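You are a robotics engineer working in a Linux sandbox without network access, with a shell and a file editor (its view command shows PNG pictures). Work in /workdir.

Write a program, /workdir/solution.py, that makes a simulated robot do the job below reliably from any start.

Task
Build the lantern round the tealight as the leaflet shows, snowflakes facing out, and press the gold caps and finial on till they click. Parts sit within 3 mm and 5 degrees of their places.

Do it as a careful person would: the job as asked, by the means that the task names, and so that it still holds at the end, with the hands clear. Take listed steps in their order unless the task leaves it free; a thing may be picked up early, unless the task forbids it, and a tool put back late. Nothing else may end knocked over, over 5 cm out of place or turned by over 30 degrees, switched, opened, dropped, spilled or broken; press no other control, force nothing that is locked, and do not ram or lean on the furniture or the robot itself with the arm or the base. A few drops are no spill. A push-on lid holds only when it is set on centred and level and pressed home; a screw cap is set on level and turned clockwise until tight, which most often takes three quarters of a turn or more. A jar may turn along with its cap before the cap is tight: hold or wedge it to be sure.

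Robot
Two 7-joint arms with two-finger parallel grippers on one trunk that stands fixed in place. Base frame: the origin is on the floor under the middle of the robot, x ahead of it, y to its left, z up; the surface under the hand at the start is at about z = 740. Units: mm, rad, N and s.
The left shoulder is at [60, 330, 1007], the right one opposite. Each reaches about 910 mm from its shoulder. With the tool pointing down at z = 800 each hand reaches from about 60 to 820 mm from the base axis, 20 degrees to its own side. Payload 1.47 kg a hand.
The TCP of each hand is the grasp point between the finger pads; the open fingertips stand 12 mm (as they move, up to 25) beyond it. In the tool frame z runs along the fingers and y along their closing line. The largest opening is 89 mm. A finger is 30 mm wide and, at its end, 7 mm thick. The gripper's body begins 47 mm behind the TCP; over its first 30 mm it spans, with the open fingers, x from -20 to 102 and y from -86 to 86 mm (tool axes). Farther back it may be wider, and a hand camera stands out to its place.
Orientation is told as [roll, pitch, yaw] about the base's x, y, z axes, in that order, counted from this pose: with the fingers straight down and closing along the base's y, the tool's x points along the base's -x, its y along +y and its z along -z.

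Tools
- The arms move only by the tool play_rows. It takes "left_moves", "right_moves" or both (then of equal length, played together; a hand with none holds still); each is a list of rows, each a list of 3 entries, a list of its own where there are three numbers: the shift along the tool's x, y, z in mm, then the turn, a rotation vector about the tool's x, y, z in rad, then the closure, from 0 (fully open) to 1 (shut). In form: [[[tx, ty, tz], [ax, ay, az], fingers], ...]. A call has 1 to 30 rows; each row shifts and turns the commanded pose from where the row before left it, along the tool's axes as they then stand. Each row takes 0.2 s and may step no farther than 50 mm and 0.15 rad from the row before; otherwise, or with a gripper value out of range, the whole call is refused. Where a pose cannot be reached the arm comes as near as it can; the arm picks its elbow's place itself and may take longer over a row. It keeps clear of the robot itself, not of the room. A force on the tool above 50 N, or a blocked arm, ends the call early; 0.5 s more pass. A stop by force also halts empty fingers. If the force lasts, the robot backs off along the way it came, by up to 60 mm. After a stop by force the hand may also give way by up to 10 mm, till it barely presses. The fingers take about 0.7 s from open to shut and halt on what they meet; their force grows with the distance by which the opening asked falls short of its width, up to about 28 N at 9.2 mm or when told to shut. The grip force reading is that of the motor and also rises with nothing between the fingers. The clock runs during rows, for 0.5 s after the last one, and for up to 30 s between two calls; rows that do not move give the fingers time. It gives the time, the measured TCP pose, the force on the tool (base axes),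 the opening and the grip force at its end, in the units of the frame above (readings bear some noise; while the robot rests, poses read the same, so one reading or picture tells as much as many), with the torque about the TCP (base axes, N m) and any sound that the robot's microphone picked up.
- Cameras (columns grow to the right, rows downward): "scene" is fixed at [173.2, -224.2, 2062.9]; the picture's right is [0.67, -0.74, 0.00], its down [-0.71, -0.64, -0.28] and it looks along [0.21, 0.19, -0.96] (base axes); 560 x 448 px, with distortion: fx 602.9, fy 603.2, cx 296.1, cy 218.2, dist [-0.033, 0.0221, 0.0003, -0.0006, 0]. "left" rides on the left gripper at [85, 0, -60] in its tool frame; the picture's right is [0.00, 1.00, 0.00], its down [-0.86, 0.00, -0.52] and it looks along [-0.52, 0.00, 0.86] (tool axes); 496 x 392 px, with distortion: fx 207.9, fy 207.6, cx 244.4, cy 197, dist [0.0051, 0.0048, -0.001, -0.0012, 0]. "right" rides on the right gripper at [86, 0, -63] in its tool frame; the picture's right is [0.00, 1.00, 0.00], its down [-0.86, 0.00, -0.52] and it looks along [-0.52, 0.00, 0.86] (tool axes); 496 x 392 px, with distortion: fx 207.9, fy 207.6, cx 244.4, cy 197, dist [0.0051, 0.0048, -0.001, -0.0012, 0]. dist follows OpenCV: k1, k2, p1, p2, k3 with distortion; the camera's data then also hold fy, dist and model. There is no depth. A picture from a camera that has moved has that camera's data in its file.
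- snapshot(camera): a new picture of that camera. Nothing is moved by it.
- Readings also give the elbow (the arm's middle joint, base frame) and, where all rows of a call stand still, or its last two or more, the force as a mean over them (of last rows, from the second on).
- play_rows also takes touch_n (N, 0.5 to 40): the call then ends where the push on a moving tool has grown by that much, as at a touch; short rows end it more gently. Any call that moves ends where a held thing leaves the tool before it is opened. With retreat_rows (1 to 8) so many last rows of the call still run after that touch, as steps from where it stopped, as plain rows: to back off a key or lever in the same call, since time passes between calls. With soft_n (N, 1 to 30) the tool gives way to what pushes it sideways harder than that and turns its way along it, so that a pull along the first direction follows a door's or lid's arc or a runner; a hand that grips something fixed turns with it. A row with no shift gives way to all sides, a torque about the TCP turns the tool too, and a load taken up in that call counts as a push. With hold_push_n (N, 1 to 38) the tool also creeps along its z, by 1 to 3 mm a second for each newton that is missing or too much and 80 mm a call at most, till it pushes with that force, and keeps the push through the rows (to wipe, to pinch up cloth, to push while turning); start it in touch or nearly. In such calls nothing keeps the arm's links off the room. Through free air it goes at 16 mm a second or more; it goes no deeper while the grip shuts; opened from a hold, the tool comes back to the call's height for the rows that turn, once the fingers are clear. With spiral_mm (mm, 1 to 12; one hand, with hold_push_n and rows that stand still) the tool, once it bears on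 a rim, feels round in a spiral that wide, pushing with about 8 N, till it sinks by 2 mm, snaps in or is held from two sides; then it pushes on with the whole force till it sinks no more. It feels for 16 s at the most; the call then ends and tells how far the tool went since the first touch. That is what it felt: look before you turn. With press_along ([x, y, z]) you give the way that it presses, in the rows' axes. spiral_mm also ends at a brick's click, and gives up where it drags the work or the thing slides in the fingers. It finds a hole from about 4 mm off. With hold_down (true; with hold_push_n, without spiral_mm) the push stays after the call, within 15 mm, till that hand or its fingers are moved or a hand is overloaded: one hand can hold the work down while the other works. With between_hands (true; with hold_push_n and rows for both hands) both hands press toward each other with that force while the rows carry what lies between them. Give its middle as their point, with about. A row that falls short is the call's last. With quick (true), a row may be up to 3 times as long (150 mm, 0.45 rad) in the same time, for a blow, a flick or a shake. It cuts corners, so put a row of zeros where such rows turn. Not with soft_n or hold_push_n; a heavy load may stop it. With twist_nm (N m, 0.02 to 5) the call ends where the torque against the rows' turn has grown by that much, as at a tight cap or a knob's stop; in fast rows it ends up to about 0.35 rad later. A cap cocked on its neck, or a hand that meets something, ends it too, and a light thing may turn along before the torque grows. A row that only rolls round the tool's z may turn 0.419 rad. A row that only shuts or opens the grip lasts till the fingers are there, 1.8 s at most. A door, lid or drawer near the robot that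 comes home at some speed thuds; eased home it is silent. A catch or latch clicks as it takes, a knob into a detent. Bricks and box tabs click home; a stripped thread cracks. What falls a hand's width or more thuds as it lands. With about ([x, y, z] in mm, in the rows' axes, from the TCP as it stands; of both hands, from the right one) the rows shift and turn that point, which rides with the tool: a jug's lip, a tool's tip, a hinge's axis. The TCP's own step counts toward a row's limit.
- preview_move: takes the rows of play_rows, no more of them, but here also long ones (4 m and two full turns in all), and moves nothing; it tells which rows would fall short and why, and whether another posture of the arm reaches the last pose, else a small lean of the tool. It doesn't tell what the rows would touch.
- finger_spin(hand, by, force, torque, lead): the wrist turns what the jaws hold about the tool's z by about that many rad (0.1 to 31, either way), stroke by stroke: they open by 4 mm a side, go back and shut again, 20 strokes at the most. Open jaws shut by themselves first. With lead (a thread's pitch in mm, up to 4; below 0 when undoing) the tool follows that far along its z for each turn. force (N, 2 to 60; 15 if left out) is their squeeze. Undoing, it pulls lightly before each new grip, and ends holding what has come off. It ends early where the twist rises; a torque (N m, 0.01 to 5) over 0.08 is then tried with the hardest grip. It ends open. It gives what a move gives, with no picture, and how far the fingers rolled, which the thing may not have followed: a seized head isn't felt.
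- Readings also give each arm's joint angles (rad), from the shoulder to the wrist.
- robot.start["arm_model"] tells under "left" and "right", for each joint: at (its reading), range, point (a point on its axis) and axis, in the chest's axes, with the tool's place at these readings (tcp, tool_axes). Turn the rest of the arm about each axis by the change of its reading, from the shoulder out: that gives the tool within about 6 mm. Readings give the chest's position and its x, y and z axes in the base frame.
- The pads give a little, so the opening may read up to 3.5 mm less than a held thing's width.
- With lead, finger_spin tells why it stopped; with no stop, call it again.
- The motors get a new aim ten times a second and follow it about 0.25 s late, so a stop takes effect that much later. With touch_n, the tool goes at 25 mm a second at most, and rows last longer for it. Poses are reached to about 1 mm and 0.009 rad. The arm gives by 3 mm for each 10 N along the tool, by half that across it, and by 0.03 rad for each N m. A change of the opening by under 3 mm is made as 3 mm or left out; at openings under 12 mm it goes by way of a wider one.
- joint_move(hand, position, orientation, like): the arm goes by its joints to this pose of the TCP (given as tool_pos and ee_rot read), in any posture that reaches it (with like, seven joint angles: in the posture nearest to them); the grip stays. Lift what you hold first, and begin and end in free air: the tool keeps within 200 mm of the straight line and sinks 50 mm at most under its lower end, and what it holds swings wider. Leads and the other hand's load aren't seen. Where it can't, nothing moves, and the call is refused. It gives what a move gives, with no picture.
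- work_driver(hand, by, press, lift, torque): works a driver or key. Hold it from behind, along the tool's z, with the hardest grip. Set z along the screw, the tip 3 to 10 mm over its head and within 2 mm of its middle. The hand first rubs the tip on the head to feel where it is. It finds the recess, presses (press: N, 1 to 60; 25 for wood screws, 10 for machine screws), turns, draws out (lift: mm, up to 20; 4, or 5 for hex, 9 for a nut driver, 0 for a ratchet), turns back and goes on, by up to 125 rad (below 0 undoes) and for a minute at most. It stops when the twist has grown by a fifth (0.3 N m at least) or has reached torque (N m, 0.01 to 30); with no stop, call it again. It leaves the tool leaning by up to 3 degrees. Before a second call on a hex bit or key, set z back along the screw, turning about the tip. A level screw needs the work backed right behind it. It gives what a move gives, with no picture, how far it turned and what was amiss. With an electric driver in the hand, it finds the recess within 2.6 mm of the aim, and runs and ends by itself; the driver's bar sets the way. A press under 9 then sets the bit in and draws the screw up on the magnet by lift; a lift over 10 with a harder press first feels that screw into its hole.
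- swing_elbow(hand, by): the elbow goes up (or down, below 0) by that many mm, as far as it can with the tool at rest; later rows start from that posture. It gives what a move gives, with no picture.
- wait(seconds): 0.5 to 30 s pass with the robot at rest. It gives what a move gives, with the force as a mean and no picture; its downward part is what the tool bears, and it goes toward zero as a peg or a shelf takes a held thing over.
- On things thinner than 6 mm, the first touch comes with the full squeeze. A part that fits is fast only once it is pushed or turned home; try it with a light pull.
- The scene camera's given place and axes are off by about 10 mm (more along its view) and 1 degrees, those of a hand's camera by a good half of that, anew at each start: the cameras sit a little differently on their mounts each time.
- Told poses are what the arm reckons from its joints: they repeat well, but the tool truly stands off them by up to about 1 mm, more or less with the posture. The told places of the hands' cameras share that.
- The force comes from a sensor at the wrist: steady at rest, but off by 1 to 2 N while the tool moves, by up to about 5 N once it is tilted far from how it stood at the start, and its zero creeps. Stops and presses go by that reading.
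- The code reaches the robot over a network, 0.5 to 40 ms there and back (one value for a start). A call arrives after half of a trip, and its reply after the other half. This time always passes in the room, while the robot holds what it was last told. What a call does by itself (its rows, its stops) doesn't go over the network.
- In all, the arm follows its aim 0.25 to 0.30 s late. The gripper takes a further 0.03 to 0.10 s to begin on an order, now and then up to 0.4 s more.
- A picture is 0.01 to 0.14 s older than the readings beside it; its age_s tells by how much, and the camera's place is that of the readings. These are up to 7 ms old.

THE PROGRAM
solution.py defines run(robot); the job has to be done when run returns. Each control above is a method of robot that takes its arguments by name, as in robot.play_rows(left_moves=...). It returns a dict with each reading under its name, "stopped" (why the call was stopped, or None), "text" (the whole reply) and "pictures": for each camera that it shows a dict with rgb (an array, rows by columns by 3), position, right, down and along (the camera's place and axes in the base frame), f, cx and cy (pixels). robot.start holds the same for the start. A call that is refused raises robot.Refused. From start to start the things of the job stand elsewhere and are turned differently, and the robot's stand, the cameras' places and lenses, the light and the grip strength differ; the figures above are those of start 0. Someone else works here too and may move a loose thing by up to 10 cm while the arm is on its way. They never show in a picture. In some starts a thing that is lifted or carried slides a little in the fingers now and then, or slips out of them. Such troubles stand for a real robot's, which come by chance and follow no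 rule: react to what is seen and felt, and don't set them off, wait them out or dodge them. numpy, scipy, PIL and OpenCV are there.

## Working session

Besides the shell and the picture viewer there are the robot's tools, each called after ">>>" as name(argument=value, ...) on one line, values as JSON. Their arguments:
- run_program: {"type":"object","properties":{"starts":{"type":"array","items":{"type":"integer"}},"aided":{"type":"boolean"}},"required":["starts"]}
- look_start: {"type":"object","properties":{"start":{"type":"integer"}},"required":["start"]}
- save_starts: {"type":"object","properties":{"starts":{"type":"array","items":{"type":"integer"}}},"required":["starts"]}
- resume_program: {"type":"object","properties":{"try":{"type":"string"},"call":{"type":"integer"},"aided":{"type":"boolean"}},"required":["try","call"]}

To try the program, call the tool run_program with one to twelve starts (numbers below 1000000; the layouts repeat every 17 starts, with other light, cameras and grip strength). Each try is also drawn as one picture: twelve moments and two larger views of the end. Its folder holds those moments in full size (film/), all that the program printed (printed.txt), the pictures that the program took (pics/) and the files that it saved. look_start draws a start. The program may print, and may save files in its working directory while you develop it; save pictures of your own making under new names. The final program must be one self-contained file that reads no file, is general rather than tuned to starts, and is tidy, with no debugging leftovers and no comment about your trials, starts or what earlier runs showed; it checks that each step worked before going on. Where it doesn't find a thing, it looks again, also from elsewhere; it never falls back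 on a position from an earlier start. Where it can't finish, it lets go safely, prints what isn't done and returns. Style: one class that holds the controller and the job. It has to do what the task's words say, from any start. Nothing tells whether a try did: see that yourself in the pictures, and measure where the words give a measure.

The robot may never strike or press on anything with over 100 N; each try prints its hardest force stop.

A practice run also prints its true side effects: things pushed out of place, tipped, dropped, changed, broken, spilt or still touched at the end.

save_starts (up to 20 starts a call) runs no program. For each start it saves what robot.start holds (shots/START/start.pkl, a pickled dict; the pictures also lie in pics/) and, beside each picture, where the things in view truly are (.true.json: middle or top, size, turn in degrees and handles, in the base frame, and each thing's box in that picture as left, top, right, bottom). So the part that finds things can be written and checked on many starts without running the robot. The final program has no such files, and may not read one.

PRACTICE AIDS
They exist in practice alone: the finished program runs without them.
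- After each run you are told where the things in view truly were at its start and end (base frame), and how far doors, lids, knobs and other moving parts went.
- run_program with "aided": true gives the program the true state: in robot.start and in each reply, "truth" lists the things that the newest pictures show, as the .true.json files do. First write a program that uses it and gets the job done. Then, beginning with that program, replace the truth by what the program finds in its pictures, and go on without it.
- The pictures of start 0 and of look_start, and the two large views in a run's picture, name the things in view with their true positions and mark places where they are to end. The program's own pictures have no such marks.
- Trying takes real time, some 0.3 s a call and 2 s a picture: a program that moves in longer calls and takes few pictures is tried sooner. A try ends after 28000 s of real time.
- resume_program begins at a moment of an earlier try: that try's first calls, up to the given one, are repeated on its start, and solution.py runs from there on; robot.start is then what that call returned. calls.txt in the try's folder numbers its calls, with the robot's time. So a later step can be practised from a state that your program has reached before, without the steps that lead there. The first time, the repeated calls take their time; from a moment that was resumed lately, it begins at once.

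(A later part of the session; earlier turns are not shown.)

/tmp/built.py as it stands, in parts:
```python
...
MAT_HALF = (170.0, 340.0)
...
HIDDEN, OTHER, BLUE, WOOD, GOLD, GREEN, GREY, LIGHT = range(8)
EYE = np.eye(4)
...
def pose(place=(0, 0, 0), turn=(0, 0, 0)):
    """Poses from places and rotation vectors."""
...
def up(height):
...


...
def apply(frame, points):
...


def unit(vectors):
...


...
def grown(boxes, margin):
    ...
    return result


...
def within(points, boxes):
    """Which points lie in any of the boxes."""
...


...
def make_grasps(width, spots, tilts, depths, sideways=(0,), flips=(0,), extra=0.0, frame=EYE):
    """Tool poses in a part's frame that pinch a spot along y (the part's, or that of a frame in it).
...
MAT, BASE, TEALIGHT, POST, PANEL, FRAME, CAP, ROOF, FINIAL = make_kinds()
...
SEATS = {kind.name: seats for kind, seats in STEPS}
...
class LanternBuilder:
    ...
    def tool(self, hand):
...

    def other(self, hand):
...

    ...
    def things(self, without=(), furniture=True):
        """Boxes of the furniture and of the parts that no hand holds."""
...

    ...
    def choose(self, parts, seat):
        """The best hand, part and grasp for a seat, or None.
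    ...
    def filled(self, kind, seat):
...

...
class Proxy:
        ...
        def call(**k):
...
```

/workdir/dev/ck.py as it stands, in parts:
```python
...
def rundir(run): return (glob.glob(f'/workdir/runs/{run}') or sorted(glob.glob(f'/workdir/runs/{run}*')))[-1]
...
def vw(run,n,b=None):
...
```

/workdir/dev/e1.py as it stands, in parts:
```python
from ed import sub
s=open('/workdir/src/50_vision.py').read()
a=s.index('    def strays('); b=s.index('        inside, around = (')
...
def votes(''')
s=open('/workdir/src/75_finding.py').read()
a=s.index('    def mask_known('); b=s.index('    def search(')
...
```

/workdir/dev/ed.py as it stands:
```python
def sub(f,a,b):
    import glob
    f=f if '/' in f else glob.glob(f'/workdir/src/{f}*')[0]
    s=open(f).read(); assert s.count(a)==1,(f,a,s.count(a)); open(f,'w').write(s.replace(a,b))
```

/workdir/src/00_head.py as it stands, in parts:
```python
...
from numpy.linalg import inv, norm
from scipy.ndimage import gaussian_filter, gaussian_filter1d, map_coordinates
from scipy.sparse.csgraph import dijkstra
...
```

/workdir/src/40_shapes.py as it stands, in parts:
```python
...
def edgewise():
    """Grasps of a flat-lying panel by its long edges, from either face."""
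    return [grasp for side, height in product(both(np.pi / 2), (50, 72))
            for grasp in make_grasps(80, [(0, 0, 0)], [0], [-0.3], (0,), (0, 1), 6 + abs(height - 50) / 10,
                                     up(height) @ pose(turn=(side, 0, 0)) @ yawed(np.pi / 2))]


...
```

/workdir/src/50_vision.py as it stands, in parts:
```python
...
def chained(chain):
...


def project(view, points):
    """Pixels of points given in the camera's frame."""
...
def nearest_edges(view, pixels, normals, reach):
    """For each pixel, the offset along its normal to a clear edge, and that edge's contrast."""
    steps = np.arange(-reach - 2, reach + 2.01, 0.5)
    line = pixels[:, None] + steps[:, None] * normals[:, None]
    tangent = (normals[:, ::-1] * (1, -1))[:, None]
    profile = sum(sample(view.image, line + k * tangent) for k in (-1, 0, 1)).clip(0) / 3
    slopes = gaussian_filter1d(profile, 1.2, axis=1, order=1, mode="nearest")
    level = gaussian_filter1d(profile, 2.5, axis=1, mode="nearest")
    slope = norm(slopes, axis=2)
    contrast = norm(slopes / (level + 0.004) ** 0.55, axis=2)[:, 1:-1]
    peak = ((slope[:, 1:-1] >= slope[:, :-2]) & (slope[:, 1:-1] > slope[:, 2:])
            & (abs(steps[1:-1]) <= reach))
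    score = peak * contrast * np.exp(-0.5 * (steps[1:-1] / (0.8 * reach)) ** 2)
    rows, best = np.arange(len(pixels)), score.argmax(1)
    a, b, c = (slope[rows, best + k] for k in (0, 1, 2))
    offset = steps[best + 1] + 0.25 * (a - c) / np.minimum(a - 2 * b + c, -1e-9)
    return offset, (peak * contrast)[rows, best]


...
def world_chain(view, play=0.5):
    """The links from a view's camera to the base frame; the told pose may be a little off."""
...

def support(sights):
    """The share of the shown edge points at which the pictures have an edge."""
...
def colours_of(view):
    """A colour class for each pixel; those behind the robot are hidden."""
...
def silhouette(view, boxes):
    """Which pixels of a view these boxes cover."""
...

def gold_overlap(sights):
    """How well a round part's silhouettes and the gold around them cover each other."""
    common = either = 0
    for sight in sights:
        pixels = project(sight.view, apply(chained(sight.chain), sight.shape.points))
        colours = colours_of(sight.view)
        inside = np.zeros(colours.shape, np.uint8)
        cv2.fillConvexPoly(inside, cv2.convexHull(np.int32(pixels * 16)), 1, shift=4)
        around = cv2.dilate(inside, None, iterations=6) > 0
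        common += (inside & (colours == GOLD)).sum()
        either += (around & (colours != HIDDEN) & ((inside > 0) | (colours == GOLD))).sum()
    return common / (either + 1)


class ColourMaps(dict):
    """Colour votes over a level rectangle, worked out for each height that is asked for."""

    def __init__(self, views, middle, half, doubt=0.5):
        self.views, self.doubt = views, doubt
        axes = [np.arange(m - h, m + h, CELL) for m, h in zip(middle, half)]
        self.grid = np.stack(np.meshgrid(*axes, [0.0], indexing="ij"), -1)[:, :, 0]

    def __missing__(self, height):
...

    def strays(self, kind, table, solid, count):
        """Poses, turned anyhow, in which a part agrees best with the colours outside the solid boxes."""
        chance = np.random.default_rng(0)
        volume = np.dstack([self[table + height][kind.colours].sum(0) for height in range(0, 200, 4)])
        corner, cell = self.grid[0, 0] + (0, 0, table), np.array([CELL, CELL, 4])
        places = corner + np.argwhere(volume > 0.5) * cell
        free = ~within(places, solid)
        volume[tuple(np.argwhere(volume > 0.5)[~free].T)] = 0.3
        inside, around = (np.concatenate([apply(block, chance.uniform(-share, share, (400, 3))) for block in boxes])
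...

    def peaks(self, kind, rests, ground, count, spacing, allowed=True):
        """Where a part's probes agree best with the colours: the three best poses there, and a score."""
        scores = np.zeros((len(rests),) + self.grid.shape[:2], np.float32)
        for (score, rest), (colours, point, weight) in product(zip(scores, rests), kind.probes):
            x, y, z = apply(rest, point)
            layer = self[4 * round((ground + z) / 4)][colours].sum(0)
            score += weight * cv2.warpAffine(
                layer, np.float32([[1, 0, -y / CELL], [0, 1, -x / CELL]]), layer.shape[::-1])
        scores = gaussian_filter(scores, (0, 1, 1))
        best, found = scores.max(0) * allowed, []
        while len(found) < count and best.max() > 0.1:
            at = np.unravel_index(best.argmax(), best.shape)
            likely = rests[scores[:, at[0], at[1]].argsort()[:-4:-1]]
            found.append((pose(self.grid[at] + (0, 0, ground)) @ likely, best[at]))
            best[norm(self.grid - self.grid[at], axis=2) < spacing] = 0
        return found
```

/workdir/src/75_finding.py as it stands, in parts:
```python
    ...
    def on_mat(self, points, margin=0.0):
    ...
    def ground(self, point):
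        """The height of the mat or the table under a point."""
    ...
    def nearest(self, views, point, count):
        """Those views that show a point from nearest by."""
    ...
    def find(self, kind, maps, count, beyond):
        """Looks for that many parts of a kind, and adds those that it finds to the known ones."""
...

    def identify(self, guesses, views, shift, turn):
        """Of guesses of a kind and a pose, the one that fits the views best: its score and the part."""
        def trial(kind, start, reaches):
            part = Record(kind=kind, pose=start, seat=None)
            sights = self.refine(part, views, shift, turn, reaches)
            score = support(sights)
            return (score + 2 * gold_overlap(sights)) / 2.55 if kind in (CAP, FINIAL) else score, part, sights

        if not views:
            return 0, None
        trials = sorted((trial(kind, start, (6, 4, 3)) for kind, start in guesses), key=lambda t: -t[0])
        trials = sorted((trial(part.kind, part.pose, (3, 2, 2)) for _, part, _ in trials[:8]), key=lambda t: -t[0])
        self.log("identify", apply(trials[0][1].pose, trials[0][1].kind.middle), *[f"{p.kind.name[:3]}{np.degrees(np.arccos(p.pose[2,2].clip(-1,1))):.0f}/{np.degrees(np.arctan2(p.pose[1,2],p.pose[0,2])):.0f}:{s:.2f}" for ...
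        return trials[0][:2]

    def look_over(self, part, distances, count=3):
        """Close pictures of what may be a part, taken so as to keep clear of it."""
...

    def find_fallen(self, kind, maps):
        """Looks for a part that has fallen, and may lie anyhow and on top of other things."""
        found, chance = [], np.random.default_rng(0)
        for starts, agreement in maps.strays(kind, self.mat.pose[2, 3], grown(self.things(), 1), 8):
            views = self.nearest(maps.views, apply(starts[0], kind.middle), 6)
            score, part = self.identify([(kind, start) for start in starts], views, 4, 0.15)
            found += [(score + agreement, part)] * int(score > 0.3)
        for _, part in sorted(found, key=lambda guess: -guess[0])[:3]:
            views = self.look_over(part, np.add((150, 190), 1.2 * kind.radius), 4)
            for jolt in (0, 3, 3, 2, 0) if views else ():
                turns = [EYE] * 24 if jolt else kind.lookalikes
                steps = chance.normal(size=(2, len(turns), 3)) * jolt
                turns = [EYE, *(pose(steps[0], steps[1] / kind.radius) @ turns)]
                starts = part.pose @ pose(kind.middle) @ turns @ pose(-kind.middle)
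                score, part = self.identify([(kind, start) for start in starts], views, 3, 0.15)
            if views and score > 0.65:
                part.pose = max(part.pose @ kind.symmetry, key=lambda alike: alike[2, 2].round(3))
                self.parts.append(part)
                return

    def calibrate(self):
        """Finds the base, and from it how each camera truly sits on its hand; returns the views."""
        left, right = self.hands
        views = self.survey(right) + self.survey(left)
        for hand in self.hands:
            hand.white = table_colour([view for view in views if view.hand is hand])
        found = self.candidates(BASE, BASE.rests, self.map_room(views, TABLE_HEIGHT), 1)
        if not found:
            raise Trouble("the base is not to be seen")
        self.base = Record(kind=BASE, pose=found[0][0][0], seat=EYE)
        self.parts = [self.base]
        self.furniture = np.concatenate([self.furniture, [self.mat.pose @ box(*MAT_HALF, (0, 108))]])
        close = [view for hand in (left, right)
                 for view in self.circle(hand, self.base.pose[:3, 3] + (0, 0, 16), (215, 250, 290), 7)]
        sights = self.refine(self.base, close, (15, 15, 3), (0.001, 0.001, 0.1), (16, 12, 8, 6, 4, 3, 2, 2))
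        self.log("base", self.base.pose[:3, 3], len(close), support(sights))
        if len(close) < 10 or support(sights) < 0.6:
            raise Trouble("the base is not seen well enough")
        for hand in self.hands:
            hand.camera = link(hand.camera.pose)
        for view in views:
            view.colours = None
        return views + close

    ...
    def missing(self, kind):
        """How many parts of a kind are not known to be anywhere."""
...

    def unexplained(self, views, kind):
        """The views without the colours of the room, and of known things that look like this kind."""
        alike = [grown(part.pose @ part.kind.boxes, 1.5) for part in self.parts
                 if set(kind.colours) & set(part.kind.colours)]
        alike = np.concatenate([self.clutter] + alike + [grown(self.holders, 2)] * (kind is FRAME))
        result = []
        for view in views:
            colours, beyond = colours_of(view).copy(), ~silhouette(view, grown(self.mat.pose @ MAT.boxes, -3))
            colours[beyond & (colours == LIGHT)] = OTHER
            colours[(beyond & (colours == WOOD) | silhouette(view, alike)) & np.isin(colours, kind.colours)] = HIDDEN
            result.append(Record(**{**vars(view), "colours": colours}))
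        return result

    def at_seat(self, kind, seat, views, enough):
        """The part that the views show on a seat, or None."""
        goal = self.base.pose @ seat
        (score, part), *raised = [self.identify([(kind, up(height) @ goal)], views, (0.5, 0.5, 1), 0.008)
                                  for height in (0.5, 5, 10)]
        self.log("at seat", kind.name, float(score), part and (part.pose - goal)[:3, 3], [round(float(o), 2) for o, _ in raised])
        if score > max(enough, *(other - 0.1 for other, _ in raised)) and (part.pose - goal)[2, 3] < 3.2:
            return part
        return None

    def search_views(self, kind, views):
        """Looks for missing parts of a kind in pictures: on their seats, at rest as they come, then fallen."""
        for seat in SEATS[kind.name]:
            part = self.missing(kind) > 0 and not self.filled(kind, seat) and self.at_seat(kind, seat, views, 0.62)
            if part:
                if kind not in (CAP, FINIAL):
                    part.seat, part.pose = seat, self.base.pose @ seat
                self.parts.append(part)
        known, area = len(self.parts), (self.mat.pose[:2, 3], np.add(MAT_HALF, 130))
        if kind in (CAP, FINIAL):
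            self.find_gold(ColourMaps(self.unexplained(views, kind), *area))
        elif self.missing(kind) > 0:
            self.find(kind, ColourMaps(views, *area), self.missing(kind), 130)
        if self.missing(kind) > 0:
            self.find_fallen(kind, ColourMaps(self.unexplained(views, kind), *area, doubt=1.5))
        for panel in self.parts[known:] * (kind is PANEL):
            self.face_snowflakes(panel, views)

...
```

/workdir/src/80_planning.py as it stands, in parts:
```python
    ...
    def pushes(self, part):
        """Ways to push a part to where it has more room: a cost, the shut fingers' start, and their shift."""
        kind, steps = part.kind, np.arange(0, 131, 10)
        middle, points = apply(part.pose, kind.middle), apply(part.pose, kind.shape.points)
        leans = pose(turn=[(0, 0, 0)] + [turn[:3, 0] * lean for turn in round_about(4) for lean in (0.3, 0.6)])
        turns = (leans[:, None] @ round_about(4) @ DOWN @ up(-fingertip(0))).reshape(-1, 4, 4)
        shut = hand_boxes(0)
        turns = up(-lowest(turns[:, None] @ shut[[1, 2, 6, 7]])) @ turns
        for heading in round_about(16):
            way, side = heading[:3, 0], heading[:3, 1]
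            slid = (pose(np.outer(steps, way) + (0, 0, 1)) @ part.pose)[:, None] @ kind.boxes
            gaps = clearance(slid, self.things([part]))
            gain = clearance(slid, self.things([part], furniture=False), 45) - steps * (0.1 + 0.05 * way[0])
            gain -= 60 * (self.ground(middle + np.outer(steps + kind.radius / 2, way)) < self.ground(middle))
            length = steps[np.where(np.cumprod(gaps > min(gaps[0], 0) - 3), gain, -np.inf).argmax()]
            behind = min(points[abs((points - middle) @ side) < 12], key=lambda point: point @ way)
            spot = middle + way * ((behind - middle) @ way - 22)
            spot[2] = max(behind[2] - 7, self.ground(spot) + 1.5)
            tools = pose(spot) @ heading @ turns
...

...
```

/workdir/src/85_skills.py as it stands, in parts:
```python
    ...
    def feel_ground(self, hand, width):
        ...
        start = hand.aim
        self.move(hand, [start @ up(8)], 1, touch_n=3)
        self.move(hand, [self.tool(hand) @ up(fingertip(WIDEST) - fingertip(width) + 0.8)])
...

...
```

```bash
cd /workdir/dev; cat > e4.py <<'E'
from ed import sub
import re
s=open('/workdir/src/50_vision.py').read()
a=s.index('def gold_overlap'); z=s.index('class ColourMaps')
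s=s[:a]+'''def overlap(sights, colours):
    """How well a part's silhouettes and the patches of its colours round them cover each other."""
    common = either = 0
    for sight in sights:
        pixels = project(sight.view, apply(chained(sight.chain), sight.shape.points)).clip(-999, 999)
        classes = colours_of(sight.view)
        inside, coloured = np.zeros(classes.shape, np.uint8), np.isin(np.arange(8), colours)[classes]
        cv2.fillConvexPoly(inside, cv2.convexHull(np.int32(pixels * 16)), 1, shift=4)
        around = cv2.dilate(inside, None, iterations=6) > 0
        common += np.count_nonzero(inside & coloured)
        either += np.count_nonzero(around & (classes != HIDDEN) & ((inside > 0) | coloured))
    return common / (either + 1)


def coverage(views, kind, chance):
    """A function that tells for poses of a part how much of it the views show in its colours, less the rest."""
    faces = np.array([(block[:3, 3] + sign * block[:3, axis], *np.delete(block[:3, :3], axis, 1).T,
                       sign * unit(block[:3, axis])) for block in kind.boxes for axis in range(3) for sign in (1, -1)])
    areas = norm(np.cross(faces[:, 1], faces[:, 2]), axis=1)
    faces = faces[np.searchsorted(areas.cumsum() / areas.sum(), (np.arange(80) + 0.5) / 80)]
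    points = faces[:, 0] + (chance.uniform(-1, 1, (80, 2, 1)) * faces[:, 1:3]).sum(1) - kind.middle
    worth = np.select([np.isin(np.arange(8), kind.colours), np.arange(8) == HIDDEN], [1, 0], -1.5).astype(np.float32)
    maps = [cv2.GaussianBlur(worth[colours_of(view)], (0, 0), 1.5) for view in views]

    def scores(poses):
        total = 0
        for view, values in zip(views, maps):
            placed = (chained(world_chain(view)) @ poses).astype(np.float32)
            turned = placed[:, :3, :3].swapaxes(1, 2)
            seen = points.astype(np.float32) @ turned + placed[:, None, :3, 3]
            facing = np.maximum(0, -(unit(placed[:, None, :3, 3]) @ placed[:, :3, :3] @ faces[:, 3].T)[:, 0])
            pixels = (seen[..., :2] / np.maximum(seen[..., 2:], 1) * view.focal + view.centre).astype(np.float32)
            total += (facing * cv2.remap(values, pixels, None, cv2.INTER_LINEAR)).mean(1)
        return 4 * total / len(views), (poses[:, 2, :3] @ points.T).min(1) + poses[:, 2, 3]

    return scores


'''+s[z:]
a=s.index('    def strays'); z=s.index('    def peaks')
s=s[:a]+'''    def strays(self, kind, ground, solid, chance):
        """Groups of poses, turned anyhow, in which a part best explains the colours outside the solid boxes."""
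        floor = ground(self.grid)
        places = np.concatenate([(self.grid + (0, 0, height))[(self[height][kind.colours].sum(0) > 0.5) & (floor < height)]
                                 for height in floor.min() + np.arange(2, 200, 4)])
        places = places[~within(places, solid)]
        covered = coverage(self.views, kind, chance)

        def scores(poses):
            share, foot = covered(poses)
            return share - np.maximum(0, ground(poses[:, :3, 3]) - foot - 1) / 10

        if not len(places):
            return []
        poses = pose(chance.choice(places, 30000), Rotation.random(30000, random_state=chance).as_rotvec())
        poses = poses[scores(poses).argsort()[-150:]]
        for spread in np.geomspace(1, 0.08, 18):
            steps = chance.normal(size=(2, len(poses), 20, 3)) * spread * (np.arange(20) > 0)[:, None]
            tried = poses[:, None] @ pose(steps[0] * kind.radius / 6, steps[1] / 4)
            best = scores(tried.reshape(-1, 4, 4)).reshape(-1, 20)
            poses, best = tried[np.arange(len(poses)), best.argmax(1)], best.max(1)
        found = []
        while len(found) < 5 and best.max() > 0.08:
            near = np.flatnonzero(norm(poses[:, :3, 3] - poses[best.argmax(), :3, 3], axis=1) < 25)
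            found.append(poses[near[best[near].argsort()[:-9:-1]]] @ pose(-kind.middle))
            best[near] = 0
        return found

'''+s[z:]
open('/workdir/src/50_vision.py','w').write(s)
sub('00','gaussian_filter1d, map_coordinates','gaussian_filter1d')

sub('75','''    def identify(self, guesses, views, shift, turn):
        """Of guesses of a kind and a pose, the one that fits the views best: its score and the part."""''',
'''    def identify(self, guesses, views, shift, turn, tint=2.0):
        """Of guesses of a kind and a pose, the one that fits the views best: its score and the part.

        Its colours count so many times as much as its edges.
        """''')
sub('75','''            score = support(sights)
            return (score + 2 * gold_overlap(sights)) / 2.55 if kind in (CAP, FINIAL) else score, part, sights
''','''            score = support(sights) + (tint and tint * overlap(sights, kind.colours))
            sunk = self.ground(apply(part.pose, kind.middle)) - apply(part.pose, kind.shape.points)[:, 2].min()
            return score / (1 + 0.775 * tint) - max(0, sunk - 2) / 40, part, sights
''')
sub('75','''views, (0.5, 0.5, 1), 0.008)
''','''views, (0.5, 0.5, 1), 0.008, tint)
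''')
sub('75','''        goal = self.base.pose @ seat
        (score, part)''','''        goal, tint = self.base.pose @ seat, 2 * (kind in (CAP, FINIAL, TEALIGHT))
        (score, part)''')
sub('75','''and (part.pose - goal)[2, 3] < 3.2:''','''and -2.6 < (part.pose - goal)[2, 3] < 3.2:''')
s=open('/workdir/src/75_finding.py').read()
a=s.index('    def find_fallen'); z=s.index('    def calibrate')
s=s[:a]+'''    def best_stray(self, kind, views, middle, half):
        """The likeliest poses of a fallen part in a rectangle, each as a score and a part; the best first."""
        maps = ColourMaps(self.unexplained(views, kind), middle, half, doubt=1.5)
        found = [self.identify([(kind, start) for start in starts],
                               self.nearest(maps.views, apply(starts[0], kind.middle), 6), 4, 0.15, 1)
                 for starts in maps.strays(kind, self.ground, grown(self.things(), 1), self.chance)]
        return sorted((guess for guess in found if guess[0] > 0.4), key=lambda guess: -guess[0])

    def find_fallen(self, kind, views):
        """Looks for a part that has fallen, and may lie anyhow and on top of other things."""
        for _, part in self.best_stray(kind, views, self.mat.pose[:2, 3], np.add(MAT_HALF, 130))[:3]:
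            middle = apply(part.pose, kind.middle)
            close = self.look_over(part, np.add((150, 190), 1.2 * kind.radius), 4) + self.nearest(views, middle, 2)
            guesses = [part] + [other for _, other in self.best_stray(kind, close, middle[:2], [kind.radius + 15] * 2)]
            close = self.unexplained(close, kind)
            score, part = self.identify([(kind, guess.pose) for guess in guesses], close, 3, 0.15, 1)
            for jolt in (0, 3, 2, 0):
                turns = [EYE] * 20 if jolt else kind.lookalikes
                steps = self.chance.normal(size=(2, len(turns), 3)) * jolt
                turns = [EYE, *(pose(steps[0], steps[1] / kind.radius) @ turns)]
                starts = part.pose @ pose(kind.middle) @ turns @ pose(-kind.middle)
                score, part = self.identify([(kind, start) for start in starts], close, 3, 0.15, 1)
            if score > 0.62:
                part.pose = max(part.pose @ kind.symmetry, key=lambda alike: alike[2, 2].round(3))
                self.parts.append(part)
                return

'''+s[z:]
a=s.index('    def unexplained'); z=s.index('    def at_seat')
s=s[:a]+'''    def unexplained(self, views, kind):
        """The views without the colours of the room, and of known things that look like this kind."""
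        alike = [grown(part.pose @ part.kind.boxes, 1.5) for part in self.parts
                 if set(kind.colours) & set(part.kind.colours)]
        alike = np.concatenate(alike + [grown(self.holders, 2)] * (kind is FRAME) + [self.holders[:0]])
        result = []
        for view in views:
            colours, beyond = colours_of(view).copy(), ~silhouette(view, grown(self.mat.pose @ MAT.boxes, -2))
            broad = cv2.morphologyEx(np.uint8(beyond & (colours != LIGHT)), cv2.MORPH_OPEN, np.ones((25, 25))) > 0
            room = silhouette(view, np.array(self.clutter)) | np.isin(colours, (LIGHT, WOOD)) | broad & (colours == GREY)
            colours[(beyond & room | silhouette(view, alike)) & np.isin(colours, kind.colours)] = HIDDEN
            result.append(Record(**{**vars(view), "colours": colours}))
        return result

'''+s[z:]
open('/workdir/src/75_finding.py','w').write(s)
sub('75','''            self.find(kind, ColourMaps(views, *area), self.missing(kind), 130)
        if self.missing(kind) > 0:
            self.find_fallen(kind, ColourMaps(self.unexplained(views, kind), *area, doubt=1.5))''',
'''            plain = self.unexplained(views, kind) if kind in (POST, PANEL) else views
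            self.find(kind, ColourMaps(plain, *area), self.missing(kind), 130 * (plain is views))
        if self.missing(kind) > 0:
            self.find_fallen(kind, views)''')
sub('80','''            gain -= 60 * (self.ground(middle + np.outer(steps + kind.radius / 2, way)) < self.ground(middle))
            length = steps[np.where(np.cumprod(gaps > min(gaps[0], 0) - 3), gain, -np.inf).argmax()]
''','''            safe = self.on_mat(middle + np.outer(steps, way), -30) | (way[0] > -0.1 and not self.on_mat(middle))
            length = steps[np.where(np.cumprod(gaps > min(gaps[0], 0) - 3) * safe, gain, -np.inf).argmax()]
''')
sub('40','make_grasps(80, [(0, 0, 0)], [0], [-0.3]','make_grasps(80, [(0, 0, 0)], [0], [-1.5]')
sub('85','[start @ up(8)]','[start @ up(10)]')
E
python e4.py
cat > fall.py <<'E'
# fall.py RUN call...: replays the search after a drop from the saved views
from ck import *
import sys,time
np.set_printoptions(precision=1)
run=sys.argv[1]
fs=sorted(int(f.split('/')[-1][:-4]) for f in glob.glob(rundir(run)+'/vw/*.pkl'))
for arg in sys.argv[2:]:
    n,name=arg.split(':'); n=int(n); kind=G['_KINDS'][{'frame':'crown frame'}.get(name,name)]
    nx=[f for f in fs if f>n]
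    b,_=vw(run,nx[3]); V=[vw(run,f,b)[1] for f in nx[:4]]
    W=[vw(run,f,b)[1] for f in nx[4:8]]
    def over(part,*a):
        m=apply(part.pose,kind.middle); w=[v for v in b.nearest(W,m,4) if norm(v.tool[:3,3]-m)<220]
        return w if len(w)>2 else V
    b.look_over=over; b.look_closer=lambda *a:V; b.pairs={}
    L=[]; b.log=lambda *a,**k:L.append(a)
    t=time.time(); k=len(b.parts); b.search_views(kind,V)
    print('==',arg,f'{time.time()-t:.0f}s',[(apply(p.pose,kind.middle),p.pose[:3,2],p.pose[:3,1],p.seat is not None) for p in b.parts[k:]],V[0].truth and [(t['name'][-6:],t['centre']) for t in V[0].truth if kind.name in t['name']])
    for a in L:
        if a[0]=='identify': print('  ',a[1],*a[2:4],end=';')
        elif a[0] in('at seat','found','green'): print('  ',*a)
    print()
    if '-c' in os.environ.get('F','') and b.parts[k:] and b.parts[-1].seat is None:
        seat=[s for s in SEATS[kind.name] if not b.filled(kind,s)][0]; b.log=lambda *a,**k:print(*a); b.choose(b.parts[-1:],seat)
E
sed -i '2i import os' fall.py; (python fall.py 025_start5 92:tealight 171:post 328:post > /tmp/f1 2>&1 & python fall.py 025_start12 93:tealight 119:post 328:panel 473:panel > /tmp/f2 2>&1; wait); cat /tmp/f1 /tmp/f2 | grep -v "at seat" | sed 's/array//g' | cut -c1-900
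```

```text
== 92:tealight 9s [(([533.5, -53.4, 776.8]), ([-0.2,  0.1,  1. ]), ([ 0.4,  0.9, -0.1]), False)] None
   found tealight [339.2  89.3 739.9] 1.3855039584550926 0.3669064748201439 0.3669064748201439
   [538.2 -53.4 776.9] tea88/23:0.56 tea88/22:0.56;   [533.5 -54.  776.7] tea50/28:0.67 tea49/26:0.67;   [533.5 -54.  776.7] tea49/27:0.65 tea90/21:0.55;   [533.6 -53.9 776.8] tea131/-155:0.66 tea49/25:0.66;   [533.4 -53.4 776.8] tea167/-40:0.87 tea139/-166:0.70;   [533.5 -53.4 776.8] tea167/-38:0.88 tea167/-38:0.87;   [533.5 -53.4 776.8] tea13/142:0.87 tea167/-38:0.87;
== 171:post 43s [(([370.4,  62.5, 757.2]), ([-0.6, -0.8,  0. ]), ([-0.8,  0.6, -0. ]), False)] None
   [370.5  62.4 757.1] pos90/-124:0.85 pos90/56:0.85;   [352.4  35.6 756.8] pos90/56:0.68 pos90/56:0.68;   [348.1  47.7 752. ] pos89/47:0.50 pos88/-76:0.47;   [338.7   8.4 752.7] pos91/91:0.60 pos90/81:0.52;   [370.4  62.5 757.2] pos90/-124:0.88 pos90/56:0.88;   [355.2  39.8 757.1] pos90/-124:0.72 pos90/-124:0.71;   [350.2  32.3 757.3] pos90/56:0.67 pos83/53:0.58;   [337.7  73.9 751.3] pos91/-85:0.48;   [370.4  62.5 757.2] pos90/-124:0.88 pos90/-124:0.88;   [370.4  62.5 757.2] pos90/-124:0.88 pos90/-124:0.88;   [370.4  62.5 757.2] pos90/-124:0.88 pos90/-124:0.88;   [370.4  62.5 757.2] pos90/-124:0.88 pos90/-124:0.88;   [370.4  62.5 757.2] pos90/-124:0.88 pos90/-124:0.88;
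== 328:post 39s [(([333. ,  54.3, 750.7]), ([ 0.1,  1. , -0. ]), ([-0.8,  0.1,  0.6]), False)] None
   [330.5  54.4 751.4] pos94/87:0.74 pos94/87:0.73;   [326.   27.3 749.1] pos90/84:0.68 pos90/84:0.67;   [332.9  97.5 749. ] pos90/84:0.68 pos92/-91:0.60;   [332.4   6.5 752. ] pos92/90:0.62 pos91/90:0.61;   [332.9  97.5 749. ] pos90/84:0.68 pos91/-90:0.61;   [334.9  54.2 753.3] pos90/84:0.75 pos90/84:0.72;   [334.6  30.7 751. ] pos90/-95:0.65 pos88/-91:0.65;   [337.1  84.5 750.7] pos90/-90:0.65 pos92/-91:0.64;   [338.   19.3 752.1] pos90/-90:0.63 pos89/90:0.60;   [319.2  19.4 764. ] pos72/-125:0.42 pos132/18:0.33;   [333.   54.4 750.8] pos90/85:0.78 pos93/87:0.77;   [333.   54.3 750.7] pos90/85:0.78 pos90/85:0.78;   [332.9  54.5 750.8] pos90/85:0.78 pos90/85:0.78;   [333.   54.3 750.7] pos90/85:0.78 pos90/85:0.78;   [333.   54.3 750.7] pos90/85:0.78 pos90/85:0.78;
== 93:tealight 0s [(([474.7,  30. , 755.7]), ([0., 0., 1.]), ([-0.,  1., -0.]), False)] None
   found tealight [474.7  30.  747.7] 2.469249483162672 0.8958990536277602 0.8958990536277602

== 119:post 37s [(([535.4,  57.4, 756.7]), ([-0.2, -1. ,  0. ]), ([-1. ,  0.2,  0. ]), False)] None
   [535.8  57.3 756.6] pos90/80:0.93 pos90/-100:0.93;   [535.8  57.2 756.7] pos90/80:0.93 pos90/-100:0.93;   [535.8  57.3 756.7] pos90/80:0.93 pos90/80:0.92;   [497.4  26.8 761.3] pos99/12:0.32 pos109/10:0.29;   [535.3  57.8 766.4] pos102/-99:0.77 pos118/78:0.59;   [535.   57.5 756.8] pos90/-100:0.93 pos90/-100:0.93;   [489.1  31.4 761.6] pos94/-6:0.38 pos88/13:0.38;   [535.4  57.4 756.7] pos90/80:0.93 pos90/-100:0.93;   [535.4  57.4 756.7] pos90/80:0.93 pos90/-100:0.93;   [535.3  57.4 756.6] pos90/80:0.93 pos90/80:0.93;   [535.4  57.4 756.7] pos90/80:0.93 pos90/80:0.93;   [535.4  57.4 756.7] pos90/-100:0.93 pos90/80:0.93;
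== 328:panel 16s [(([608.9,  32.5, 780.3]), ([-0.,  1.,  0.]), ([-0.4, -0. , -0.9]), False)] None
   [609.   32.4 780.5] pan90/92:1.04 pan90/92:0.97;   [608.9  32.5 780.3] pan90/92:1.03 pan90/92:1.03;   [608.9  32.5 780.3] pan90/92:1.03 pan87/19:0.66;   [611.   34.2 776.8] pan91/89:0.72 pan98/-24:0.56;   [608.9  32.5 780.3] pan90/92:1.03 pan90/92:1.03;   [608.9  32.5 780.3] pan90/92:1.03 pan90/92:1.03;   [608.9  32.5 780.3] pan90/92:1.03 pan90/92:1.03;   [608.9  32.5 780.3] pan90/92:1.03 pan90/92:1.03;   [608.9  32.5 780.3] pan90/92:1.03 pan90/92:1.03;   green 2.518518567085266

== 473:panel 32s [(([686.9, 152.1, 764.7]), ([-1., -0.,  0.]), ([0., 0., 1.]), False)] None
   found panel [723.4 175.4 747.6] 0.9495349952152797 0.2611607142857143 0.19856459330143542
   found panel [724.7 152.7 747.6] 0.9421955517360142 0.3013392857142857 0.3107476635514019
   found panel [643.6 151.8 747.7] 0.9372246265411377 0.328125 0.3015075376884422
   [687.1 152.2 764.4] pan90/-0:1.00 pan90/180:1.00;   [716.9 152.  764.1] pan90/-0:0.75 pan90/-0:0.74;   [687.1 152.2 764.4] pan90/180:1.00 pan90/0:0.81;   [686.9 140.9 789.4] pan92/174:0.59 pan97/-29:0.37;   [727.3 152.  764. ] pan89/180:0.73 pan90/29:0.58;   [686.9 152.1 764.7] pan90/0:1.01 pan90/0:1.01;   [715.3 152.4 765.1] pan90/-180:0.77 pan89/180:0.73;   [727.2 152.2 764.9] pan89/180:0.73 pan89/180:0.73;   [692.5 163.  764.7] pan93/46:0.50 pan83/175:0.39;   [686.9 152.1 764.7] pan90/0:1.01 pan90/0:1.01;   [686.9 152.1 764.7] pan90/0:1.01 pan90/0:1.01;   [686.9 152.1 764.7] pan90/0:1.01 pan90/0:1.01;   [686.9 152.1 764.7] pan90/0:1.01 pan90/0:1.01;   [686.9 152.1 764.7] pan90/0:1.01 pan90/0:1.01;   green -2.0740740299224854
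```

```bash
cd /workdir && ls && wc -l src/*.py && mkdir -p bak/d && cp src/*.py bak/d/
```

```text
bak
dev
mont.py
pics
runs
shots
solution.py
src
start0
tab.py
    36 src/00_head.py
   140 src/10_geometry.py
    98 src/30_arm.py
   201 src/40_shapes.py
   290 src/50_vision.py
   237 src/60_control.py
    75 src/70_seeing.py
   299 src/75_finding.py
   161 src/80_planning.py
   480 src/85_skills.py
     3 src/99_run.py
  2020 total
```

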